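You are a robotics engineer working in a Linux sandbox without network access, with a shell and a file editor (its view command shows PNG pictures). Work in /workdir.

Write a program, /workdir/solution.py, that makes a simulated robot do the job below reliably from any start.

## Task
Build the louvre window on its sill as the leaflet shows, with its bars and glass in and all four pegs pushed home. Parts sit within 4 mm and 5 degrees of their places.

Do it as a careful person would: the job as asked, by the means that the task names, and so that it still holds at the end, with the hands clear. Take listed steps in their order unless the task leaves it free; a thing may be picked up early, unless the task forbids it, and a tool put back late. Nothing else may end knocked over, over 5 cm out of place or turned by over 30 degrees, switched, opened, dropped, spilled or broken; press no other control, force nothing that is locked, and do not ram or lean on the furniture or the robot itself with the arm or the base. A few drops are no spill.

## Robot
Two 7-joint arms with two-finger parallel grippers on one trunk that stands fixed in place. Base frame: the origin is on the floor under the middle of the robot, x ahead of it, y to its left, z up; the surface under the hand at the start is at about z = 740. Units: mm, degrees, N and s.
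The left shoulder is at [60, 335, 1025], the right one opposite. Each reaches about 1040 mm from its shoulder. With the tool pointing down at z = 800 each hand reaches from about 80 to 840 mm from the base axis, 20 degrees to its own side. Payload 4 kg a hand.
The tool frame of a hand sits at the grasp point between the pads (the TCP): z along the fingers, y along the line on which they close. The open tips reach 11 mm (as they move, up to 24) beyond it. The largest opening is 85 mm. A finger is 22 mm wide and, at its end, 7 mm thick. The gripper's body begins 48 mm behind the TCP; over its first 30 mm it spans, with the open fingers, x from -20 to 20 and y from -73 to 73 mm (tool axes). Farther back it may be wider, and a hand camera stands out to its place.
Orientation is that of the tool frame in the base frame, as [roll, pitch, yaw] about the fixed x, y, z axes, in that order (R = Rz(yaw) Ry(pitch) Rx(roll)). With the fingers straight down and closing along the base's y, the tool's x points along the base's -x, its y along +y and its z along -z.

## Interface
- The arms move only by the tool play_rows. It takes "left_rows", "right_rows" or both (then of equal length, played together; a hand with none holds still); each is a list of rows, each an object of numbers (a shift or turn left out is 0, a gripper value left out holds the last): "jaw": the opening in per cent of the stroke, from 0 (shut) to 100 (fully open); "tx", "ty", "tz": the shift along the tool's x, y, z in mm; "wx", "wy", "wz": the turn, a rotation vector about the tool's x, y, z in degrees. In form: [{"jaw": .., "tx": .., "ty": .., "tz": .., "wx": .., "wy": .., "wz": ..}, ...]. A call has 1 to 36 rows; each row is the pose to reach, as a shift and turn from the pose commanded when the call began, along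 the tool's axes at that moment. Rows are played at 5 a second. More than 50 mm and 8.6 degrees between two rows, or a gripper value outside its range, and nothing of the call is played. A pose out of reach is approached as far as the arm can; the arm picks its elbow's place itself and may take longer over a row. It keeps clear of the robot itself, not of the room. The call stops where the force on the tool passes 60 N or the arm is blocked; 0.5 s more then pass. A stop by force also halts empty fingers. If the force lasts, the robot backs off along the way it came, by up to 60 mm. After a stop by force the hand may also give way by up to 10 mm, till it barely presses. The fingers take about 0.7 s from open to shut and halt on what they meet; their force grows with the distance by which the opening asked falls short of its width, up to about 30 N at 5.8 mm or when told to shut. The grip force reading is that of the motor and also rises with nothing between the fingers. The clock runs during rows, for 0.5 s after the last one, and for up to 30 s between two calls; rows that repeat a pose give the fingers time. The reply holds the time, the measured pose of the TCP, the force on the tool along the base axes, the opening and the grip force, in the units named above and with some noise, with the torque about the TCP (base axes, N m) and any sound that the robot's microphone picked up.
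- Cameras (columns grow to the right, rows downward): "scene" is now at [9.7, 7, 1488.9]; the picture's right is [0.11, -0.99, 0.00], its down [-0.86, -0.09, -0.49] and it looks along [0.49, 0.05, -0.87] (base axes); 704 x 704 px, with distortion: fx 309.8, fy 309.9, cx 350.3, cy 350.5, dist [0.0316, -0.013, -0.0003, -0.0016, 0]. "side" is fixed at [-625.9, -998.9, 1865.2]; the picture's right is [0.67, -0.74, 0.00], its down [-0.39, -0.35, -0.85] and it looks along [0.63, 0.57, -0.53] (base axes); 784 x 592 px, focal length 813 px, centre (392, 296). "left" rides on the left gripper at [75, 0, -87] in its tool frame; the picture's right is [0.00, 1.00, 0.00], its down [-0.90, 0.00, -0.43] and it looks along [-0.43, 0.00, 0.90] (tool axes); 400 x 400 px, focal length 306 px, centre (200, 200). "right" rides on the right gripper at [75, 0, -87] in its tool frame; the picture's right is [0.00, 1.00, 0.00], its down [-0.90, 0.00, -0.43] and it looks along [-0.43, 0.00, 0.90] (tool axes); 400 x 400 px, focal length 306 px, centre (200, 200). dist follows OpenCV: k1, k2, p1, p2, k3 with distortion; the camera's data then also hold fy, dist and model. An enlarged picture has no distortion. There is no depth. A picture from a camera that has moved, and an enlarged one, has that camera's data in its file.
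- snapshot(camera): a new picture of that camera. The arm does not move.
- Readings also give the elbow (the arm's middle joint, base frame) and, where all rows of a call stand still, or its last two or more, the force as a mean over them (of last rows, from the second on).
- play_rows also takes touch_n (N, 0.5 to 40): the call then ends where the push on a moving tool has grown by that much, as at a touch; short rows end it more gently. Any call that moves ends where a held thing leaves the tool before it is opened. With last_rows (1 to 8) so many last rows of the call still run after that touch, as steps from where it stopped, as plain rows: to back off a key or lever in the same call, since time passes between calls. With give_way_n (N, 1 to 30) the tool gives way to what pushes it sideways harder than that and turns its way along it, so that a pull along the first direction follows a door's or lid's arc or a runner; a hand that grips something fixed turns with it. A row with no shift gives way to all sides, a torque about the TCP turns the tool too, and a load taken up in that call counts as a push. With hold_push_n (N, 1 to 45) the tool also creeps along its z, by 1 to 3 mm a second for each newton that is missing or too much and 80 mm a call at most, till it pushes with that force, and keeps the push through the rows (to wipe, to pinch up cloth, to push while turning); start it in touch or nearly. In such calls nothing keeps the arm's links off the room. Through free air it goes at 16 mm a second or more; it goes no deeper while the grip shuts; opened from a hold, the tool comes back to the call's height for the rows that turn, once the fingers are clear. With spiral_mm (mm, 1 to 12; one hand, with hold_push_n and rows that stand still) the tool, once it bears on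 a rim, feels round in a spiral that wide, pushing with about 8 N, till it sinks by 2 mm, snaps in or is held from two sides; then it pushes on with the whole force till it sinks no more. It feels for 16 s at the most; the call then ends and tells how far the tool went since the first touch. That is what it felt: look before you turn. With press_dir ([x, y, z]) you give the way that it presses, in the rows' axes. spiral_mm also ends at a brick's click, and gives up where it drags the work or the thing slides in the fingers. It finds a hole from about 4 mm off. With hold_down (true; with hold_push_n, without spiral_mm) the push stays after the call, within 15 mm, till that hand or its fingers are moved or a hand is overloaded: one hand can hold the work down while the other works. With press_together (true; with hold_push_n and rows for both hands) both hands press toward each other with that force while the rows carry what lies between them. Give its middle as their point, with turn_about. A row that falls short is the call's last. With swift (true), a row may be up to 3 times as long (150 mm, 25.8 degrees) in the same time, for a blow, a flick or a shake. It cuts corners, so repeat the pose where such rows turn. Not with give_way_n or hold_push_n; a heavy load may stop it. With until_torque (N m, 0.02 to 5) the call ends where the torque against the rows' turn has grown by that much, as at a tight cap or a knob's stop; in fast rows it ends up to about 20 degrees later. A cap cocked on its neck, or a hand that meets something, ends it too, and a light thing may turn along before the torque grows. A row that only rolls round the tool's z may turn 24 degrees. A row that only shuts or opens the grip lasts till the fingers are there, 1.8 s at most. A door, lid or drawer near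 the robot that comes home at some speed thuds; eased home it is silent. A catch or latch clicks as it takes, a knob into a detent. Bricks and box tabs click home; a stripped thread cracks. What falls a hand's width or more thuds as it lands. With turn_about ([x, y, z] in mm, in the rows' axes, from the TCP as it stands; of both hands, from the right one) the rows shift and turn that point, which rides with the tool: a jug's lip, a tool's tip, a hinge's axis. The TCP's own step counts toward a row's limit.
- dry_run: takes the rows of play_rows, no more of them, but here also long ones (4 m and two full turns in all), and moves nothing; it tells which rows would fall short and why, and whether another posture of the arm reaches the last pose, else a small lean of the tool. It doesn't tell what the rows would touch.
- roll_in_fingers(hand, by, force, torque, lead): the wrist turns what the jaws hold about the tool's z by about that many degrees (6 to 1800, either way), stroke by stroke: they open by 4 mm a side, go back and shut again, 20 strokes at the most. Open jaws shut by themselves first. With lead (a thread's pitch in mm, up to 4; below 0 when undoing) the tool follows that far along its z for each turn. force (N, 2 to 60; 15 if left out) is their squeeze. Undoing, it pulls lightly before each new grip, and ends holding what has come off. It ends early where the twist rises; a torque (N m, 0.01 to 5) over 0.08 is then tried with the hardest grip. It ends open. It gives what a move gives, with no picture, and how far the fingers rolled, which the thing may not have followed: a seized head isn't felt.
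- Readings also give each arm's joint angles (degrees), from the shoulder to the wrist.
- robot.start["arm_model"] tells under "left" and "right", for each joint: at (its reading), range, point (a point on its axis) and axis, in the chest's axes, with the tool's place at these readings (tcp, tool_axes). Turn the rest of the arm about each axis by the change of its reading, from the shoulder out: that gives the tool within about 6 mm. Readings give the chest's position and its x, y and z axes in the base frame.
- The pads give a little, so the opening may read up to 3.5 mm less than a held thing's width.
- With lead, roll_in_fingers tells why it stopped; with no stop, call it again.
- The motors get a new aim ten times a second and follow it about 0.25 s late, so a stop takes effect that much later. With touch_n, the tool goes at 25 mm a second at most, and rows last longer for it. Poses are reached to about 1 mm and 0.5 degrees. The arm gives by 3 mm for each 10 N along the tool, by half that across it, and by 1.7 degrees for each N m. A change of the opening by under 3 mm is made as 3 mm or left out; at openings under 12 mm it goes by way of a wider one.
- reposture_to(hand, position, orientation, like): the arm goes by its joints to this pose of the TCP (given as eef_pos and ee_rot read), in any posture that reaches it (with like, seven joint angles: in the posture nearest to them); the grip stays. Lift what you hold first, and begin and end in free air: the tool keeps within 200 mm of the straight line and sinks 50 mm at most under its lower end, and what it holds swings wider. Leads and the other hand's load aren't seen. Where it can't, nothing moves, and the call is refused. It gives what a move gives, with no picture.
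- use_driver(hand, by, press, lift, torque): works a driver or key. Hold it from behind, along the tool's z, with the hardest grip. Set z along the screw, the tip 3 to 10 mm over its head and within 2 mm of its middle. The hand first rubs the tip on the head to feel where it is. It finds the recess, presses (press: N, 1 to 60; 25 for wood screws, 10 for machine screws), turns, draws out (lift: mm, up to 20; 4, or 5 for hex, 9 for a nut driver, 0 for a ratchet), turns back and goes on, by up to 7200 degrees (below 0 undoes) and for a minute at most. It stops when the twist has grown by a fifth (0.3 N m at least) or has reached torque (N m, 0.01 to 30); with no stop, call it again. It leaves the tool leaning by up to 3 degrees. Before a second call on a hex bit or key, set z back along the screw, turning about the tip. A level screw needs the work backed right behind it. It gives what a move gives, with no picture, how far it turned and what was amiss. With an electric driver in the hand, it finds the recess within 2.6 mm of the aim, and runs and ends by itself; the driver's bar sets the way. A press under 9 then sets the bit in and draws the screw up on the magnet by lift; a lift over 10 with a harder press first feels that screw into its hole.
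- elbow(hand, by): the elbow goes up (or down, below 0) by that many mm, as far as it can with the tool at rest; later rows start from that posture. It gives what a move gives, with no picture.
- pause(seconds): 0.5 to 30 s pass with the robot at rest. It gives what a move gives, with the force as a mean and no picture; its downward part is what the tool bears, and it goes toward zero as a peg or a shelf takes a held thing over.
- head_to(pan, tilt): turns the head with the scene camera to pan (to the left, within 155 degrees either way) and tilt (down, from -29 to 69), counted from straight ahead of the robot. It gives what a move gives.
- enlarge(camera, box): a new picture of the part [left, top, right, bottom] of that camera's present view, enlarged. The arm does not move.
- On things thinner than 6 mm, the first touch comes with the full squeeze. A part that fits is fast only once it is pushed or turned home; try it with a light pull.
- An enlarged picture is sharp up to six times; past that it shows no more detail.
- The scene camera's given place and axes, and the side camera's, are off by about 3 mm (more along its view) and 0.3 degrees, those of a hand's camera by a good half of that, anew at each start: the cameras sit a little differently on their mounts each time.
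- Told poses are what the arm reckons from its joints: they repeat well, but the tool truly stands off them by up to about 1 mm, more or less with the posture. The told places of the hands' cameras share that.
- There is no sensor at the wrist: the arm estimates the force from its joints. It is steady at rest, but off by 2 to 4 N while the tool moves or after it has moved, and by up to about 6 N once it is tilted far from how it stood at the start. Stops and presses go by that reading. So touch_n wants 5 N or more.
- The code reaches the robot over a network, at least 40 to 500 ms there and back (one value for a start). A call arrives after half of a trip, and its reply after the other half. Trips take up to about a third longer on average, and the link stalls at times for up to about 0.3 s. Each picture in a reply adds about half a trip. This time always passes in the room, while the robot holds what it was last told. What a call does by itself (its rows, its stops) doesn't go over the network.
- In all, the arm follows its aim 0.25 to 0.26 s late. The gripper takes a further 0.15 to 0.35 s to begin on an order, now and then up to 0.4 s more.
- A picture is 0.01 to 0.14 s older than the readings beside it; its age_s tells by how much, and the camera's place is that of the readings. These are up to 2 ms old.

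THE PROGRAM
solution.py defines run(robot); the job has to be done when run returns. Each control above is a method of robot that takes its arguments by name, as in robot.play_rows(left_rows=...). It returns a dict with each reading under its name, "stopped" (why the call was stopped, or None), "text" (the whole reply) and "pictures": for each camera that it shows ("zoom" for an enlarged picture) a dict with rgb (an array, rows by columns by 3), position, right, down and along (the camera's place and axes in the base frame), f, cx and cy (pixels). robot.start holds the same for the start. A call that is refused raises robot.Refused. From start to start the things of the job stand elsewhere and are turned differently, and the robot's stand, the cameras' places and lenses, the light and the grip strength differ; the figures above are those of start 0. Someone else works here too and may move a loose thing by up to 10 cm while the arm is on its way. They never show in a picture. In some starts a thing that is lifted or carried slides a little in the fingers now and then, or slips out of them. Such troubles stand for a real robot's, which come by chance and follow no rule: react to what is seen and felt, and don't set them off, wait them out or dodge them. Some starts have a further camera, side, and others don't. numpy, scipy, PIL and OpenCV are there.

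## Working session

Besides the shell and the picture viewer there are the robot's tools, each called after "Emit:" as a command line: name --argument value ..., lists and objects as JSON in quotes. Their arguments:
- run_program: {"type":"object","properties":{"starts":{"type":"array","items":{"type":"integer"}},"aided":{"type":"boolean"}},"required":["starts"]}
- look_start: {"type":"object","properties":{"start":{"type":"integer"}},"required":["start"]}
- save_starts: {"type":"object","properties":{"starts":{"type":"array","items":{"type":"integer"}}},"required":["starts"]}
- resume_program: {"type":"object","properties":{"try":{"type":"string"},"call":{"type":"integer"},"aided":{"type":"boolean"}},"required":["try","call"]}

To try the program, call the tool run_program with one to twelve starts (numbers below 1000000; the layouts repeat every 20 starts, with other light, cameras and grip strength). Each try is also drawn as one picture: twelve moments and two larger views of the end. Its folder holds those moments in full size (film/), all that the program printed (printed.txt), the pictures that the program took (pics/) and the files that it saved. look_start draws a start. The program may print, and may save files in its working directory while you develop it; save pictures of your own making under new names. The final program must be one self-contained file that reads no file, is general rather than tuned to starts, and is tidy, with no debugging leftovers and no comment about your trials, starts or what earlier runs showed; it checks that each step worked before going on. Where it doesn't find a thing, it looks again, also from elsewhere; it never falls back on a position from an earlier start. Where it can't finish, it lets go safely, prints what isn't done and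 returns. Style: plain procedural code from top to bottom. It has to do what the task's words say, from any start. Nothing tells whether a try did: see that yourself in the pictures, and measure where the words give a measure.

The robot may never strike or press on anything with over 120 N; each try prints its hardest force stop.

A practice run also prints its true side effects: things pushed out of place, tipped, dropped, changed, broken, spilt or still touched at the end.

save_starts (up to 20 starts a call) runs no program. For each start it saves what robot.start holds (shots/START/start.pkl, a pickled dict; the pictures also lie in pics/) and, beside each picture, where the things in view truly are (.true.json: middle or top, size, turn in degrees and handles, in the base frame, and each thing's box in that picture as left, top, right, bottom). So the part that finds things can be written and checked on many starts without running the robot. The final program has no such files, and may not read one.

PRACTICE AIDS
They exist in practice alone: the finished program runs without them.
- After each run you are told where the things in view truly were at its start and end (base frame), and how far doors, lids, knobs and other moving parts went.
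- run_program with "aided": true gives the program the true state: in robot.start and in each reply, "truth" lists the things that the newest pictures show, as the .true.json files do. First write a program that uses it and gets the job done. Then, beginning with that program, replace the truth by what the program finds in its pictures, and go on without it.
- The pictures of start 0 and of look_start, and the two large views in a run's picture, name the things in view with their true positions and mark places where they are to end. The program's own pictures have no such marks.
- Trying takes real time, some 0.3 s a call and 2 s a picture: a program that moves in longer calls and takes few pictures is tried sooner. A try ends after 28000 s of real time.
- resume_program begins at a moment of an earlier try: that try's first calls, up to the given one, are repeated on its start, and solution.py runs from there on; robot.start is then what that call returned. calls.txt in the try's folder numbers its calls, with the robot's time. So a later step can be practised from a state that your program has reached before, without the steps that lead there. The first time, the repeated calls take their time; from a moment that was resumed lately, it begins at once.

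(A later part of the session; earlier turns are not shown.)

View /tmp/a.png

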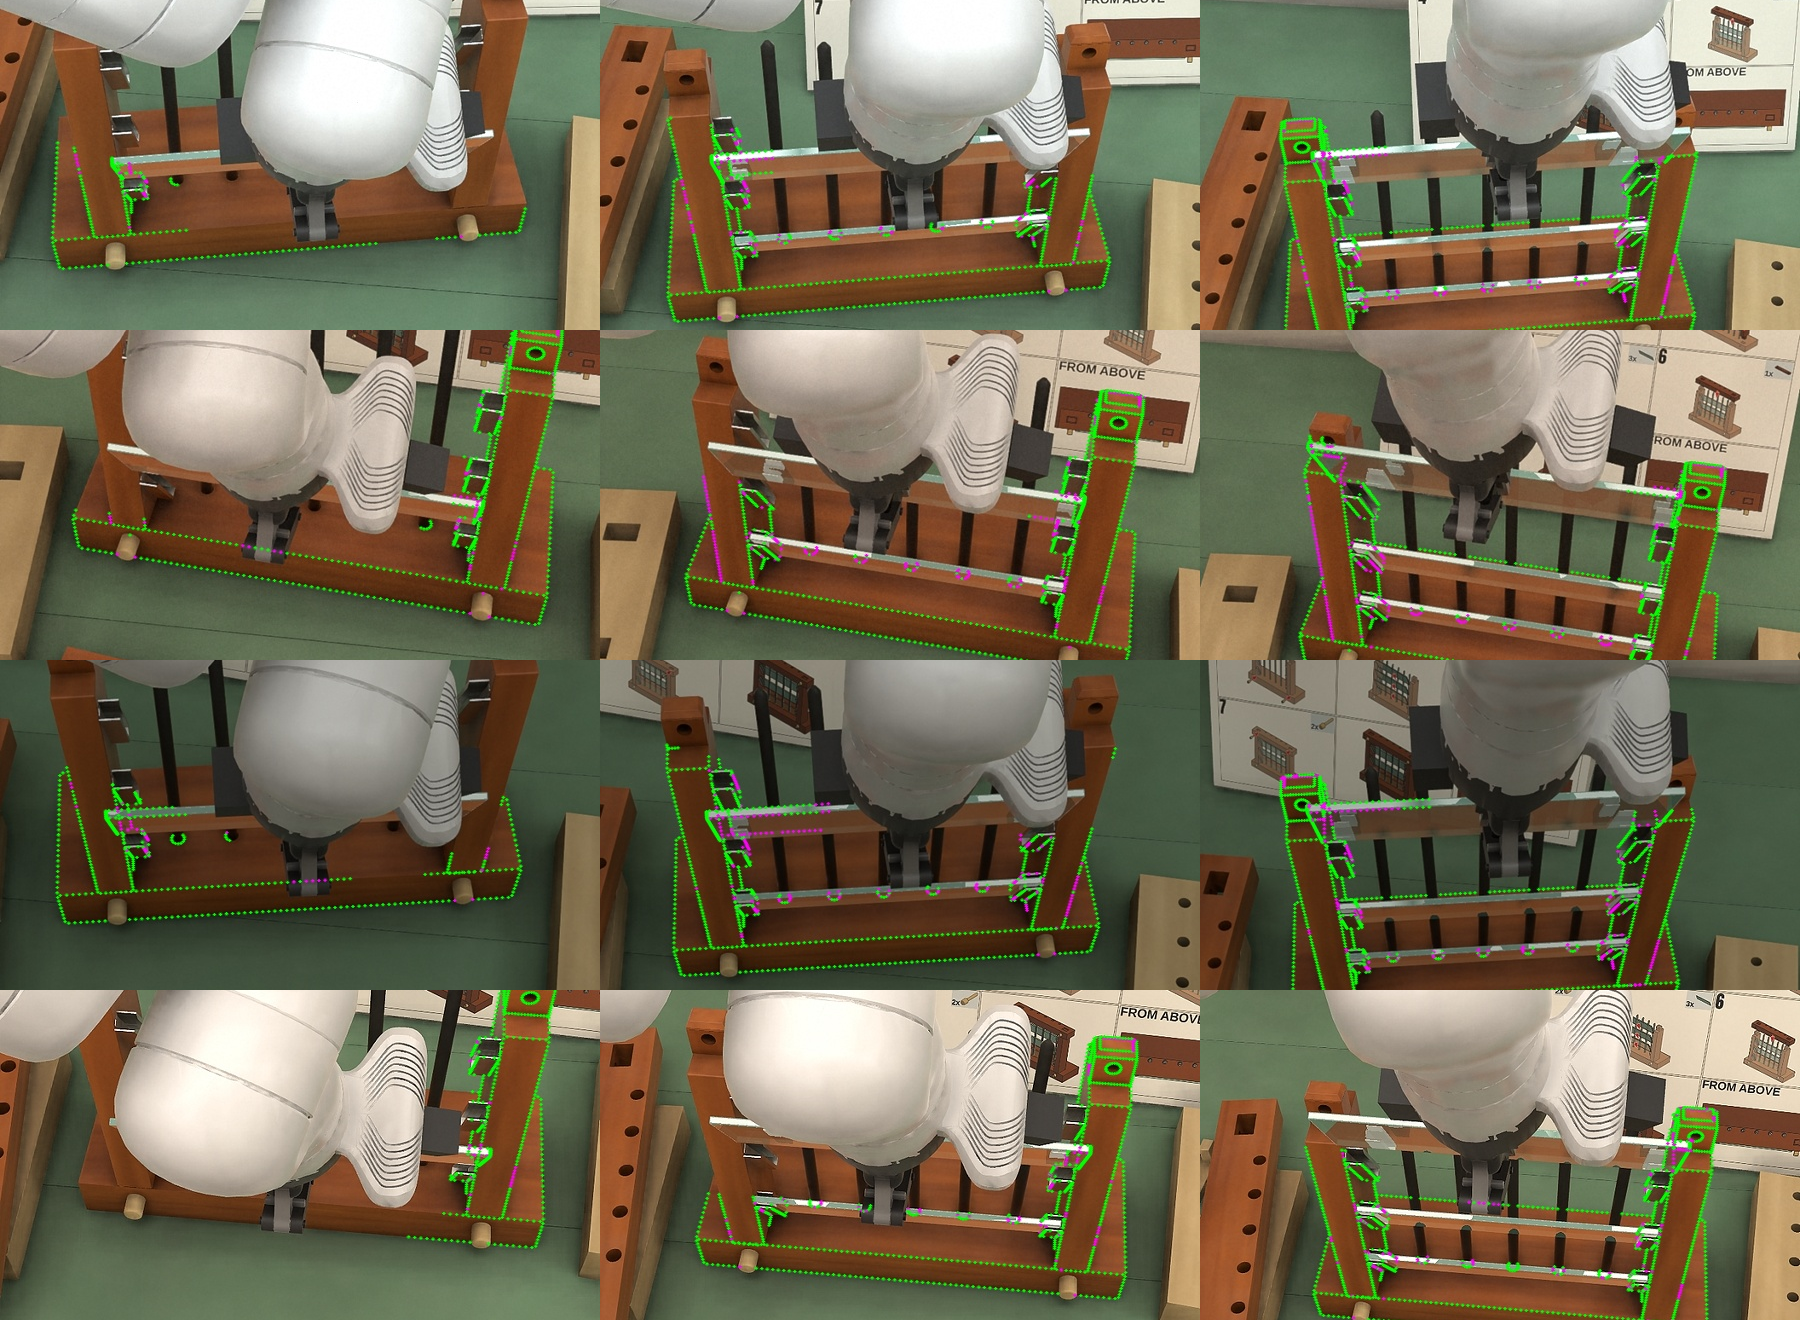

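```bash
cd /workdir; for d in runs/03[5-9]* runs/04[0-9]* runs/050* runs/071* runs/078*; do [ -f $d/log.txt ] && awk -v d=$(basename $d) '/SAVE/{if($4!~/trouble/) {s=$4; n=0}} s~/_0$/&&$2=="sight"&&!n++{x=substr($5,2)+0; if (x^2+$7^2>36 || $9^2>2.5|| $8^2>2.5) print d,s,$5,$6,$7,$8,$9,$10}' $d/log.txt; done | grep -v " peg" | sort -k2,2 | cut -c1-100; for r in 038_start59 040_start78 041_start62 045_start71 049_start55 050_start86 078_start115; do echo $r $(awk '/SAVE/{if($4!~/trouble/) s=$4} /TROUBLE the jamb slipped/{print $1, s}' runs/$r/log.txt); done; sed -n 157,163p runs/078_start115/calls.txt; grep -h "spot jamb stand" runs/07[18]*/log.txt | awk '$1<12{print $6,$7,$10}' | awk 'NR%2' | cut -d']' -f1 | tr '\n' ';'
```

```text
045_start72 bar1_0 [10.7 2.2 38.5 0.4 -6.2 -0.1]
043_start66 bar4_0 [-3.5 -1.6 -21.2 2.8 2.7 -1.1]
071_start100 bar4_0 [7.0 0.6 5.9 0.3 1.7 -0.2]
050_start96 glass_blade2_0 [-2.4 0.1 6.3 -0.1 -0.0 -0.4]
045_start71 glass_blade3_0 [-2.0 -0.7 14.4 -0.3 -0.6 -0.1]
050_start96 glass_blade3_0 [-2.2 0.2 6.3 -0.2 0.1 -0.1]
078_start111 glass_blade3_0 [-1.4 -0.4 8.0 -0.4 0.1 -0.2]
040_start61 head_rail1_0 [1.4 1.1 -6.4 0.3 -0.6 -0.0]
050_start81 head_rail1_0 [1.8 -8.2 -7.2 0.9 1.7 2.7]
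071_start100 head_rail1_0 [-1.0 0.1 -9.1 -0.5 3.9 -0.4]
040_start78 jamb1_0 [13.4 1.2 38.5 -0.1 8.0 -0.3]
043_start68 jamb1_0 [3.9 -0.2 14.1 0.1 -0.9 -0.2]
071_start102 jamb1_0 [1.0 -0.1 7.2 -0.2 -0.4 -0.3]
078_start108 jamb1_0 [2.1 0.5 7.8 -0.2 -0.5 -0.1]
035_start43 jamb2_0 [1.1 0.2 9.4 -0.2 -0.4 0.6]
035_start45 jamb2_0 [-0.0 -0.6 9.3 0.3 -0.2 0.1]
035_start50 jamb2_0 [1.4 0.6 6.4 -0.3 -0.8 -0.4]
040_start79 jamb2_0 [-0.3 -0.1 7.0 -0.0 -0.2 -0.1]
045_start22 jamb2_0 [0.3 -0.1 6.6 -0.1 -0.7 -0.2]
045_start71 jamb2_0 [-2.9 -0.3 5.3 -0.2 0.4 0.1]
050_start80 jamb2_0 [1.7 -0.5 11.3 -0.0 -0.7 0.2]
050_start96 jamb2_0 [-0.3 0.5 7.6 -0.2 -0.5 0.6]
078_start119 jamb2_0 [1.1 -0.6 6.1 0.4 -0.6 0.0]
038_start59
040_start78
041_start62 310 jamb2_0
045_start71 137 jamb1_0
049_start55
050_start86 146 jamb1_0
078_start115 162 jamb2_0
157 270.5 s play_rows
158 273.6 s play_rows
159 275.2 s play_rows
160 276.9 s play_rows
161 280.8 s play_rows
162 282.5 s play_rows
163 282.6 s enlarge
[526.9 320.6 -0.69;
```

```bash
cd /workdir; ls; cat build.sh; cat dev/10_head.py dev/20_vision.py
```

```text
__pycache__
bak
bak2
bak3
bak4
bak5
bak6
bak7
bak8
build.sh
dev
ff.sh
lg.sh
mont.py
pics
pr.py
prof.py
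rl.sh
runs
shots
sm.sh
solution.py
start0
sub.py
#!/bin/bash
# build.sh [pickle-to-resume-from] [extra file] -> dev solution ; build.sh final -> tidy solution
cd /workdir
if [ "$1" = final ]; then cat dev/[1-9]0_*.py | grep -v '#D$' | sed 's/#F //' > solution.py
else (cat dev/[1-9]0_*.py dev/dbg.py; echo "RESUME='$1'"; [ -n "$2" ] && cat $2) > solution.py; fi
python -m py_compile solution.py && wc -l solution.py && python -m pyflakes solution.py 2>/dev/null
"""Builds the louvre window: bars, jambs, sill pegs, glass blades, head rail, head pegs.

Every part has an outline model that is fitted to the edges in the pictures: where it
lies, again in the fingers just before it goes in, and once more where it ends.
Poses are 4 x 4 matrices in the base frame, in mm. The sill's frame has its origin in the
middle of its top, x away from the robot, y along the sill and z up.
"""
import itertools

import cv2
import numpy as np
from scipy.spatial.transform import Rotation

TABLE = 740.0
CLEAR = 1090.0                      # an empty hand at this height passes over everything
UP = np.array([0.0, 0.0, 1.0])
HANDS = ("left", "right")
SIDE = {"left": 1, "right": -1}
SHOULDER = {"left": np.array([60.0, 335.0, 1025.0]), "right": np.array([60.0, -335.0, 1025.0])}
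PARKED = [-50.0, 21.0, -61.0, 66.0, 19.0, 103.0, 144.0]     # the joints of an arm with its elbow out
WRIST = 309.5                       # from the grasp point back to the wrist

FRAME_X = -33.0                     # the plane of the jambs and the head rail, on the sill
JAMB_Y = 139.0
BAR_X, BAR_PITCH = -13.0, 44.0
BAR_LENGTH, BAR_DEPTH = 254.0, 30.0
BAR_TOP = np.array([0.0, 0.0, BAR_LENGTH, 1.0])
BAR_SWAY = 6.0                      # how far the top of a bar can lean, for the play in its hole
JAMB_HEIGHT, TENON = 210.0, 29.0
CLIP_LEAN, CLIP_PITCH, CLIP_DEPTH = 30.0, 66.0, 63.5
PEG_HEAD, PEG_SHAFT, PEG_ROOM = 16.0, 50.0, 105.0
ROLLS = (0, -10, 10, -19, 19, -27, 27)  # how far the hand may be rolled about a peg

# Slack: how far a thing may be off, along and about its own axes (mm, degrees).
ON_TABLE = (10, 10, 0, 0, 0, 5)
IN_FINGERS = (4, 1.5, 5, 0.7, 3, 0.7)
LENS = (1, 1, 1, 0.1, 0.1, 0.1)
# The ways in which each kind of part may stand in its seat: how far out to the front, and with what play.
IN_SEAT = {"bar": [(0, (0, 0, 0, 1.8, 1.8, 0))],
           "jamb": [(0, (1, 1, 1.5, 1, 1, 1)), (0, (1, 1, 14, 1, 1, 1))],
           "peg": [(0, (4, 1.5, 1, 0, 0, 4))] + [(out, (4, 2.5, 1, 0, 0, 10)) for out in range(42, 0, -7)],
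           "glass blade": [(0, (4, 3, 0, 0, 2, 1))],
           "head rail": [(0, (5, 4, 2, 0.5, 1, 1)), (0, (5, 4, 16, 3.5, 2, 1))]}

GAMMA = 1.8
# Colours, as log(red / green) and log(blue / green) beyond those of the table.
TINT = {"wood": (0.7, -0.22), "beech": (0.35, -0.09), "glass": (0.1, 0.19), "pane": (0.0, 0.15), "iron": (0.26, 0.08)}

job = {}                            # the robot, its last readings, its cameras and the parts


class Trouble(Exception):
    """A step that did not work, and may be tried again."""


class Lost(Exception):
    """A part that cannot be got back."""


# ---------------------------------------------------------------- geometry

def shift(x=0.0, y=0.0, z=0.0):
    pose = np.eye(4)
    pose[:3, 3] = x, y, z
    return pose


def turn(axis, degrees):
    pose = np.eye(4)
    pose[:3, :3] = Rotation.from_euler(axis, degrees, degrees=True).as_matrix()
    return pose


def from_twist(twist):
    """The pose for a shift (mm) and a rotation vector (degrees)."""
    pose = shift(*twist[:3])
    pose[:3, :3] = Rotation.from_rotvec(twist[3:], degrees=True).as_matrix()
    return pose


def between(start, end):
    """The shift and rotation vector that lead from start to end, in the axes of start."""
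    step = inverse(start) @ end
    return np.r_[step[:3, 3], Rotation.from_matrix(step[:3, :3]).as_rotvec(degrees=True)]


def inverse(pose):
    return np.linalg.inv(pose)


def apply(pose, points):
    return np.asarray(points, float) @ pose[:3, :3].T + pose[:3, 3]


def norm(vector):
    return np.linalg.norm(vector, axis=-1)


def yaw_of(pose):
    return np.degrees(np.arctan2(pose[1, 0], pose[0, 0]))


def level(pose):
    """The pose with its place and heading, stood upright."""
    return shift(*pose[:3, 3]) @ turn("z", yaw_of(pose))


def pointing(lean=0.0, spin=0.0):
    """A tool that points down, spun about its axis, its fingers leaning ahead."""
    return turn("y", -lean) @ turn("z", spin) @ turn("y", 180)


# ---------------------------------------------------------------- models of the parts
# A model has solid boxes that hide what lies behind them, sharp edges (points with
# their directions), round pieces whose outline depends on the view, and spots of colour.

def box(low, high, pose=np.eye(4)):
    low, high = np.array(low, float), np.array(high, float)
    return pose @ shift(*(low + high) / 2), np.abs(high - low) / 2


def box_corners(solid):
    return apply(solid[0], list(itertools.product((-1, 1), repeat=3)) * solid[1])


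def line(a, b, step=3.0):
    a, b = np.array(a, float), np.array(b, float)
    count = max(1, int(norm(b - a) / step))
    points = a + np.outer((np.arange(count) + 0.5) / count, b - a)
    return np.hstack([points, np.tile((b - a) / norm(b - a), (count, 1))])


def box_edges(solid, step=3.0):
    pose, half = solid
    edges = []
    for axis in range(3):
        for a, b in ((1, 1), (1, -1), (-1, 1), (-1, -1)):
            ends = np.roll([[-1, a, b], [1, a, b]], axis, axis=1) * half
            edges.append(line(*apply(pose, ends), step))
    return np.vstack(edges)


def rectangle(pose, half_x, half_y, step=2.0):
    corners = apply(pose, [(-half_x, -half_y, 0), (half_x, -half_y, 0), (half_x, half_y, 0), (-half_x, half_y, 0)])
    return np.vstack([line(corners[i - 1], corners[i], step) for i in range(4)])


def ring(pose, radius, count=20):
    angle = np.arange(count) * 2 * np.pi / count
    cos, sin, zero = np.cos(angle), np.sin(angle), np.zeros(count)
    return np.hstack([apply(pose, radius * np.c_[cos, sin, zero]), np.c_[-sin, cos, zero] @ pose[:3, :3].T])


def turned_piece(pose, profile):
    """Points on a round piece; profile lists (z, radius)."""
    return np.vstack([ring(pose @ shift(z=z), radius, 32)[:, :3] for z, radius in profile])


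def model(solids, edges=(), rounds=(), spots=(), tint=None):
    return {"solids": solids, "edges": np.vstack([np.zeros((0, 6)), *edges]), "rounds": rounds,
            "spots": np.vstack([np.zeros((0, 6)), *spots])[:, :3], "tint": tint}


def beam_model(depth, length, height, middle, mortise, bar_radius, peg_z):
    """The sill or the head rail; the origin is in the middle of its top."""
    solid = box((-depth / 2, -length / 2, -height), (depth / 2, length / 2, 0))
    edges = [box_edges(solid, 5.0)] + [ring(shift(-depth / 2, y, peg_z) @ turn("y", 90), 4.5, 32) for y in (-JAMB_Y, JAMB_Y)]
    for z in (0, -height):
        edges += [rectangle(shift(middle, y, z), mortise[0] / 2, mortise[1] / 2) for y in (-JAMB_Y, JAMB_Y)]
        edges += [ring(shift(middle + BAR_X - FRAME_X, k * BAR_PITCH, z), bar_radius, 14) for k in range(-2, 3)]
    spots = [rectangle(np.eye(4), depth / 2 - 5, length / 2 - 8, 25.0)]
    return model([solid], edges, spots=spots, tint="wood")


def clip_frame(index):
    """A clip's floor in the jamb's frame: z runs out of its mouth, x across it."""
    return shift(6.8, 0, 7.2 + CLIP_PITCH * index) @ turn("y", -CLIP_LEAN)


def jamb_model(side):
    """The left (side 1) or right (-1) jamb; the origin is in the middle of its lower shoulder."""
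    top = JAMB_HEIGHT + TENON
    solids = [box((-29, -14, 0), (29, 14, JAMB_HEIGHT)),
              box((-9, -14, JAMB_HEIGHT), (9, 14, top - 4)), box((-9, -14, 4 - TENON), (9, 14, 0))]
    solids += [box((-6.4, -14 * side, -3), (6.4, -27.4 * side, CLIP_DEPTH), clip_frame(k)) for k in range(3)]
    edges = [box_edges(solid, step) for solid, step in zip(solids, (4, 2, 2, 5, 5, 5))]
    edges += [rectangle(shift(z=z), 6, 11) for z in (top, -TENON)]
    edges += [ring(shift(-9, 0, z) @ turn("y", 90), 5.0) for z in (JAMB_HEIGHT + 15, -15)]
    spots = [line((-24, 8 * side, 10), (-24, 8 * side, JAMB_HEIGHT - 10), 15), line((0, 0, JAMB_HEIGHT), (0, 0, top - 4))]
    return model(solids, edges, spots=spots, tint="wood")


def bar_model():
    """The origin is at the foot."""
    profile = [(0, 2), (5, 5), (BAR_LENGTH - 5, 5), (BAR_LENGTH, 2)]
    return model([box((-3.5, -3.5, 3), (3.5, 3.5, BAR_LENGTH - 3))], rounds=[turned_piece(np.eye(4), profile)], tint="iron")


def peg_model():
    """The origin is under the head; x runs along the shaft."""
    head = turned_piece(turn("y", 90), [(-PEG_HEAD, 6.2), (0.5 - PEG_HEAD, 7.2), (1.5 - PEG_HEAD, 7.7), (-1, 7.7), (0, 7)])
    shaft = turned_piece(turn("y", 90), [(0, 4.1), (PEG_SHAFT - 6, 4.1), (PEG_SHAFT, 2.5)])
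    solids = [box((-PEG_HEAD, -5.4, -5.4), (0, 5.4, 5.4)), box((0, -2.9, -2.9), (PEG_SHAFT - 4, 2.9, 2.9))]
    return model(solids, rounds=[head, shaft], spots=[line((-PEG_HEAD, 0, 0), (-4, 0, 0))], tint="beech")


def blade_model():
    """The origin is in the middle of the lower edge; y runs along the blade."""
    solid = box((-2.5, -123, 0), (2.5, 123, 76))
    edges = [rectangle(shift(z=76), 2.5, 123, 4.0)]
    edges += [rectangle(shift(0, y, 38) @ turn("x", 90), 2.5, 38) for y in (-123, 123)]
    edges += [line((-2.5, y, 76), (2.5, y, 76), 0.6) for y in (-123, 123)]
    return model([solid], edges, spots=[line((0, -122, 76), (0, 122, 76), 6)], tint="glass")


def block_model(length, width, height):
    """A beech holder; the origin is in the middle of its top."""
    solid = box((-length / 2, -width / 2, -height), (length / 2, width / 2, 0))
    spots = [rectangle(np.eye(4), length / 2 - 6, width / 2 - 6, 15.0)]
    return model([solid], [box_edges(solid)], spots=spots, tint="beech")


def fingers_model():
    """The edges of the wide open finger tips that the hand's camera sees, in the tool's frame."""
    lines = [((x, y, -24), (x, y, 6)) for x, y in ((-11, 42.5), (11, 43.9), (11, 49))]
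    lines += [((x, y, z), (x, y + 4, z)) for x, y, z in ((-11, 42.5, -26.5), (11, 45, -26.5), (11, 45, 7.3))]
    lines.append(((-7, 42.5, 11), (7, 42.5, 11)))
    return model([box((-20, -73, -78), (20, 73, -48))], [line(*np.multiply(ends, (1, side, 1)), 1.0) for ends in lines for side in (-1, 1)])


# For each kind of part: the hand that fits it, that tool's pose in the part's frame, and the width gripped.
GRIPS = {"bar": ("right", shift(z=BAR_LENGTH - 12) @ pointing(22), 10),
         "jamb": ("left", shift(z=JAMB_HEIGHT + 7) @ pointing(18), 28),
         "peg": ("right", shift(-19, 0, 12) @ pointing(14), 15),
         "glass blade": ("left", shift(z=64) @ pointing(0, 90), 5),
         "head rail": ("left", shift(z=-6) @ turn("x", -12) @ pointing(0, 90), 58)}


def new_part(name, shape, pose, holder=None):
    """A thing of the job. One that has a holder goes where that goes, and is given in its frame."""
    part = {"name": name, "model": shape, "holder": holder, "pose": holder["pose"] @ pose if holder else pose,
            "home": False, "astray": False}
    job["parts"].append(part)
    return part


def contents(holder):
    return [part for part in job["parts"] if part["holder"] is holder]


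def relocate(thing, pose, apart=()):
    """Notes a thing's new pose, and with it those of what it holds, but for the parts listed."""
    for part in contents(thing):
        if not any(part is other for other in apart):
            part["pose"] = pose @ inverse(thing["pose"]) @ part["pose"]
    thing["pose"] = pose

# ---------------------------------------------------------------- pictures

def lens_pose(camera):
    """Where a camera is told to be now."""
    return job["scene"]["told"] if camera == "scene" else tool_pose(camera) @ job[camera]["on_tool"]


def told_pose(picture):
    pose = shift(*picture["position"])
    pose[:3, :3] = Rotation.from_matrix(np.c_[picture["right"], picture["down"], picture["along"]]).as_matrix()
    return pose


def develop(rgb):
    """Linear light, in which edges lie true, and log brightness, in which shadows matter little."""
    rgb = rgb.astype(np.float32)
    shade = np.log(cv2.GaussianBlur(rgb, (0, 0), 1.0) + 12)
    slopes = [cv2.Sobel(shade, cv2.CV_32F, *way) / 8 for way in ((1, 0), (0, 1))]
    return {"light": cv2.GaussianBlur((rgb + 12) ** GAMMA, (0, 0), 0.8), "size": len(rgb), "slopes": slopes,
            "tints": shade[..., ::2] - shade[..., 1:2],
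            "grain": max(0.002, float(np.median(norm(slopes[0][::3, ::3]))))}


def set_up_cameras():
    for camera in ("scene",) + HANDS:
        picture = job["last"]["pictures"][camera]
        job[camera] = {"told": told_pose(picture), "f": picture["f"], "size": picture["rgb"].shape[0],
                       "centre": np.array([picture["cx"], picture["cy"]]), "mount": np.eye(4)}
        if camera in HANDS:
            tool = tool_pose(camera)
            job[camera].update(pose=tool, model=model([]), trail=[], on_tool=inverse(tool) @ told_pose(picture))


def hand_solids(tool, opening):
    """Rough boxes round a hand: six for its fingers, then its body, its camera and its wrist."""
    half, tip = opening / 2, finger_reach(opening)
    fingers = [box((-wide, side * half, tip - back), (wide, side * (half + thick), tip - front), tool)
               for wide, thick, front, back in ((11.5, 8, 0, 22), (14, 16, 22, 42), (18, 36, 42, 104)) for side in (-1, 1)]
    return fingers + [box((-52, -50, -350), (52, 50, -80), tool), box((-21, -45 - half, -80), (21, 45 + half, -47), tool),
                      box((20, -20, -140), (100, 20, -80), tool), box((0, -48, -185), (85, 48, -140), tool),
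                      box((-66, -66, -370), (66, 66, -245), tool)]


def arm_solids(hand, own_camera):
    """Rough boxes round an arm, to know what it hides."""
    tool = tool_pose(hand)
    solids = hand_solids(tool, job["last"][hand + "_width"])[:6 if own_camera else None]
    if not own_camera:
        elbow = np.array(job["last"][hand + "_elbow"])
        for end in (SHOULDER[hand], apply(tool, (0, 0, -310))):
            link = shift(*elbow)
            link[:3, :3] = Rotation.align_vectors([end - elbow], [(0, 0, 1)])[0].as_matrix()
            solids.append(box((-50, -50, -50), (50, 50, norm(end - elbow) + 50), link))
    return solids


def look(camera, points=None, margin=15.0):
    """A picture, enlarged round the given points as far as that shows more."""
    lens = job[camera]
    size, low = lens["size"], np.zeros(2)
    if points is not None:
        seen = apply(inverse(lens_pose(camera) @ lens["mount"]), np.atleast_2d(points))
        depth = np.maximum(seen[:, 2:], 20.0)
        pixels, pad = lens["centre"] + lens["f"] * seen[:, :2] / depth, margin * lens["f"] / depth
        first, last = np.clip((pixels - pad).min(0), 0, size), np.clip((pixels + pad).max(0), 0, size)
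        size = np.clip((last - first).max(), size / 6, size)
        low = np.clip((first + last - size) / 2, 0, lens["size"] - size)
    picture = job["robot"].enlarge(camera=camera, box=[float(v) for v in (*low, *(low + size))])["pictures"]["zoom"]
    view = {"camera": camera, "told": told_pose(picture), "f": picture["f"], **develop(picture["rgb"]),
            "centre": np.array([picture["cx"], picture["cy"]]),
            "arms": [solid for hand in HANDS for solid in arm_solids(hand, hand == camera)]}
    view["pose"] = view["told"] @ lens["mount"]
    if "table" not in lens:
        colours = view["tints"].reshape(-1, 2)
        lens["table"] = np.median(colours[colours[:, 0] < np.percentile(colours[:, 0], 8) + 0.1], axis=0)
    return view


def project(view, points):
    seen = apply(inverse(view["pose"]), points)
    return view["centre"] + view["f"] * seen[..., :2] / np.maximum(seen[..., 2:], 1.0)


def sample(image, pixels):
    pixels = (pixels - 0.5).astype(np.float32)
    return cv2.remap(image, pixels[..., 0], pixels[..., 1], cv2.INTER_LINEAR, borderMode=cv2.BORDER_REPLICATE)


def hidden(points, eye, solids):
    """Which points lie in or behind one of the boxes."""
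    covered = np.zeros(len(points), bool)
    for pose, half in solids:
        start = (points - pose[:3, 3]) @ pose[:3, :3]
        ray = (eye - pose[:3, 3]) @ pose[:3, :3] - start + 1e-9
        near, far = (-half + 0.05 - start) / ray, (half - 0.05 - start) / ray
        enter, leave = np.minimum(near, far).max(1), np.maximum(near, far).min(1)
        covered |= (enter < leave) & (leave > 0) & (enter < 1)
    return covered


def solids_of(part):
    return [(part["pose"] @ pose, half) for pose, half in part["model"]["solids"]]


def members(thing):
    """A hand or a rack that has no model of its own is known by what it holds."""
    return [thing] if thing["model"]["solids"] else contents(thing)


def corners(thing):
    return np.vstack([box_corners(solid) for part in members(thing) for solid in solids_of(part)])


def outline(view, thing, alone=False):
    """The edges that the view should show, in the thing's frame.

    For a thing taken alone, only itself and its contents count as hiding them.
    """
    others = [thing] + contents(thing) if alone else job["parts"]
    cover = [solid for part in others if part["model"]["tint"] != "glass" for solid in solids_of(part)]
    found = [np.zeros((0, 6))]
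    for part in members(thing):
        edges = [part["model"]["edges"]]
        for cloud in part["model"]["rounds"]:
            pixels = project(view, apply(part["pose"], cloud)).astype(np.float32)
            hull = cloud[cv2.convexHull(pixels, returnPoints=False)[:, 0]]
            edges += [line(hull[i - 1], hull[i], 2.5) for i in range(len(hull))]
        edges = np.vstack(edges)
        if not alone:
            pixels = project(view, apply(part["pose"], edges[:, :3]))
            edges = edges[((pixels > 4) & (pixels < view["size"] - 4)).all(1)]
        solids = cover + solids_of(part) + ([] if alone else view["arms"])
        edges = edges[~hidden(apply(part["pose"], edges[:, :3]), view["pose"][:3, 3], solids)]
        seat = inverse(thing["pose"]) @ part["pose"]
        found.append(np.c_[apply(seat, edges[:, :3]), edges[:, 3:] @ seat[:3, :3].T])
    return np.vstack(found)


def match_edges(view, part, reach, contrast=3):
    """Looks to both sides of the part's outline for the picture's edges, reach mm far.

    Gives the outline's points in the part's frame, the way in space that each is measured
    along, and how far that way the picture's edge lies (nan where there is none).
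    """
    edges = outline(view, part)
    if len(edges) == 0:
        return np.zeros((0, 3)), np.zeros((0, 3)), np.zeros(0)
    points = apply(part["pose"], edges[:, :3])
    pixels = project(view, points)
    along = project(view, points + 0.1 * edges[:, 3:] @ part["pose"][:3, :3].T) - pixels
    along /= norm(along)[:, None] + 1e-9
    across = np.c_[-along[:, 1], along[:, 0]]
    seen = apply(inverse(view["pose"]), points)
    scale = view["f"] / seen[:, 2]
    width = max(reach * np.median(scale), 2.0)
    steps = np.arange(-np.ceil(width) - 1, np.ceil(width) + 1.1, 0.5)
    grid = pixels[:, None] + steps[None, :, None] * across[:, None]
    profile = sum(sample(view["light"], grid + k * along[:, None]) for k in (-2, 0, 2))
    profile /= GAMMA * np.exp(np.log(profile).mean(1, keepdims=True))
    slope, steps = norm(profile[:, 2:] - profile[:, :-2]), steps[1:-1]
    before, peak, after = slope[:, :-2], slope[:, 1:-1], slope[:, 2:]
    merit = np.sqrt(peak) * ((peak >= before) & (peak > after) & (peak > contrast * view["grain"]))
    merit *= np.exp(-(steps[1:-1] / width) ** 2)
    best = np.arange(len(points)), merit.argmax(1)
    bend = np.minimum(before[best] - 2 * peak[best] + after[best], -1e-9)
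    offset = steps[1:-1][best[1]] + 0.25 * (before[best] - after[best]) / bend
    way = np.c_[across, -(across * seen[:, :2]).sum(1) / seen[:, 2]] @ view["pose"][:3, :3].T
    return edges[:, :3], way, np.where(merit[best] > 0, offset / scale, np.nan)


def support(views, *parts):
    """The share of the parts' visible outline that has an edge in the pictures. That of glass is bright, and blurred by glare."""
    tolerance, contrast = (1.5, 6) if members(parts[0])[0]["model"]["tint"] == "glass" else (0.8, 3)
    offsets = np.concatenate([match_edges(view, part, 1.25 * tolerance, contrast)[2] for view in views for part in parts])
    return np.sum(np.abs(offsets) < tolerance) / max(len(offsets), 20)


def fit(views, free, reach=3.0, mounts=None, expected=None):
    """Moves parts until their outlines lie on the pictures' edges.

    free lists (part, slack), the slack being how far it may be off its present (or expected)
    pose along and about its own axes. mounts gives a slack to cameras. Gives their fitted mounts.
    """
    mounts = mounts or {}
    seats = {view["camera"]: inverse(view["told"]) @ view["pose"] for view in views}
    nodes = [part for part, _ in free] + [{"pose": seats[camera]} for camera in mounts]
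    slack = np.concatenate([np.array(s, float) for s in [s for _, s in free] + list(mounts.values())]) + 1e-4
    priors = (expected or [part["pose"] for part, _ in free]) + [job[camera]["mount"] for camera in mounts]
    column = {camera: 6 * (len(free) + i) for i, camera in enumerate(mounts)}
    for reach in np.geomspace(reach, 1.0, 6):
        rows, offsets = [], []
        for view in views:
            for i, (part, _) in enumerate(free):
                points, way, offset = match_edges(view, part, reach)
                found = np.isfinite(offset)
                points, way = points[found], way[found]
                row = np.zeros((len(points), len(slack)))
                local = way @ part["pose"][:3, :3]
                row[:, 6 * i:6 * i + 6] = np.c_[local, np.radians(np.cross(points, local))]
                if view["camera"] in mounts:
                    seen, local = apply(inverse(view["pose"]) @ part["pose"], points), way @ view["pose"][:3, :3]
                    first = column[view["camera"]]
                    row[:, first:first + 6] = -np.c_[local, np.radians(np.cross(seen, local))]
                rows.append(row)
                offsets.append(offset[found])
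        rows, offsets = np.vstack(rows), np.concatenate(offsets)
        drift = np.concatenate([between(prior, node["pose"]) for prior, node in zip(priors, nodes)])
        step = np.zeros(len(slack))
        for spread in reach * np.array([1, 0.5, 0.3, 0.25, 0.25]):
            weighted = rows.T / (1 + ((offsets - rows @ step) / spread) ** 2) ** 2
            step = np.linalg.solve(weighted @ rows + np.diag(slack ** -2), weighted @ offsets - drift / slack ** 2)
        for node, twist in zip(nodes, step.reshape(-1, 6)):
            relocate(node, node["pose"] @ from_twist(twist), apart=nodes)
        for view in views:
            if view["camera"] in mounts:
                view["pose"] = view["told"] @ nodes[column[view["camera"]] // 6]["pose"]
    return {camera: nodes[first // 6]["pose"] for camera, first in column.items()}


def edge_distances(view):
    """For eight directions, each pixel's distance from the nearest edge of that direction."""
    if "distances" not in view:
        dx, dy = view["slopes"]
        strongest = np.argmax(dx ** 2 + dy ** 2, axis=2)[..., None]
        dx, dy = (np.take_along_axis(slope, strongest, 2)[..., 0] for slope in (dx, dy))
        counts = [np.clip(slope * 20 / view["grain"], -30000, 30000).astype(np.int16) for slope in (dx, dy)]
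        edges = cv2.Canny(*counts, 50, 100, L2gradient=True) > 0
        direction = np.arctan2(dy, dx) * 8 / np.pi
        maps = [~(edges & (np.abs((direction - k) % 8 - 4) < 0.9)) for k in range(8)]
        view["distances"] = np.stack([cv2.distanceTransform(m.astype(np.uint8), cv2.DIST_L2, 3) for m in maps])
    return view["distances"]


def rate_poses(view, pose, edges, spots, twists, grain, weights=None):
    """How well the edges and the spots of colour would match the view at each twist from the pose."""
    seen_from = inverse(view["pose"]) @ pose
    turns = (seen_from[:3, :3] @ Rotation.from_rotvec(twists[:, 3:], degrees=True).as_matrix()).astype(np.float32)
    origins = apply(seen_from, twists[:, :3]).astype(np.float32)[:, :, None]

    def place(points):
        seen = turns @ points.T.astype(np.float32) + origins
        scale = np.float32(view["f"]) / np.maximum(seen[:, 2], 1)
        u, v = seen[:, 0] * scale + np.float32(view["centre"][0]), seen[:, 1] * scale + np.float32(view["centre"][1])
        inside = (u > 0) & (v > 0) & (u < view["size"]) & (v < view["size"])
        return u, v, (v.astype(int) * inside, u.astype(int) * inside), inside, scale

    u, v, pixel, inside, scale = place(edges[:, :3])
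    u2, v2 = place(edges[:, :3] + edges[:, 3:])[:2]
    direction = np.rint(np.arctan2(v2 - v, u2 - u) * (8 / np.pi)).astype(int) % 8
    distance = edge_distances(view)[(direction, *pixel)] / (grain * scale + 1)
    rating = np.average(np.maximum(1 - distance, 0) * inside, 1, weights)
    for tint, points in spots.items():
        _, _, pixel, inside, _ = place(points)
        rating *= 0.2 + 0.8 * (likeness(view, tint)[pixel] * inside).mean(1)
    return rating


def likeness(view, tint):
    """How much each pixel has that colour, from 0 to 1."""
    if tint not in view:
        off = view["tints"] - job[view["camera"]]["table"] - TINT[tint]
        view[tint] = np.exp(-(norm(off) / (0.1 + 0.25 * norm(TINT[tint]))) ** 4)
        brightness = view["light"][..., 1] / np.median(view["light"][..., 1])
        view[tint] *= {"iron": brightness < 1, "beech": brightness > 0.35}.get(tint, True)
    return view[tint]


def coloured(view, part):
    """The share of the part's spots that have its colour in the view."""
    pixels = project(view, apply(part["pose"], part["model"]["spots"]))
    return sample(likeness(view, part["model"]["tint"]), pixels[None]).mean()


def search(views, thing, span):
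    """Moves the thing to its best match within span, along and about its own axes."""
    random, span = np.random.default_rng(0), np.array(span, float)
    wide = span[:3].max() > 30
    shown = [(view, outline(view, thing, alone=wide)) for view in views]
    shown = [(view, random.permutation(edges)[:160], len(edges)) for view, edges in shown if len(edges) > 5]
    if not shown:
        return
    spots = {}
    if wide and members(thing)[0]["model"]["tint"]:
        points = [apply(inverse(thing["pose"]) @ part["pose"], part["model"]["spots"]) for part in members(thing)]
        spots[members(thing)[0]["model"]["tint"]] = random.permutation(np.vstack(points))[:40]
    points = np.vstack([edges for _, edges, _ in shown])[:, :3]
    levers = np.r_[1, 1, 1, [np.radians(norm(np.delete(points, axis, 1)).max()) for axis in range(3)]]
    twists = random.uniform(-span, span, (40000 if wide else 3000, 6))
    twists[0] = 0
    for grain in (12, 6, 3, 1.5) if wide else (5, 2.5, 1.2):
        rating = sum(count * np.concatenate([rate_poses(view, thing["pose"], edges, spots, twists[i:i + 4000], grain)
                                             for i in range(0, len(twists), 4000)]) for view, edges, count in shown)
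        best = twists[np.argsort(-rating)[:100]]
        jitter = random.normal(0, grain / 3, (3000, 6)) / levers
        twists = np.clip(np.vstack([best, np.repeat(best, 30, axis=0) + jitter]), -span, span)
    relocate(thing, thing["pose"] @ from_twist(best[0]))


def measure(views, thing, span, slack):
    """Finds a thing's pose within span of where it is expected. Gives the share of its outline that is seen there."""
    expected = thing["pose"]
    search(views, thing, span)
    fit(views, [(thing, slack)], 2.0, expected=[expected])
    return support(views, thing)


def measure_about(views, part, pivot, span, slack):
    """Measures a part, with the span and the slack given along and about the axes of the pivot."""
    holder, part["holder"] = part["holder"], {"pose": pivot, "model": model([])}
    seen = measure(views, part["holder"], span, slack)
    part["holder"] = holder
    return seen


def align(view, anchor, span):
    """Roughly corrects a view's pose, so that it shows the anchor where that is known to be."""
    pose = anchor["pose"]
    if len(outline(view, anchor)) >= 15:
        search([view], anchor, span)
        view["pose"] = pose @ inverse(anchor["pose"]) @ view["pose"]
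        relocate(anchor, pose)
```

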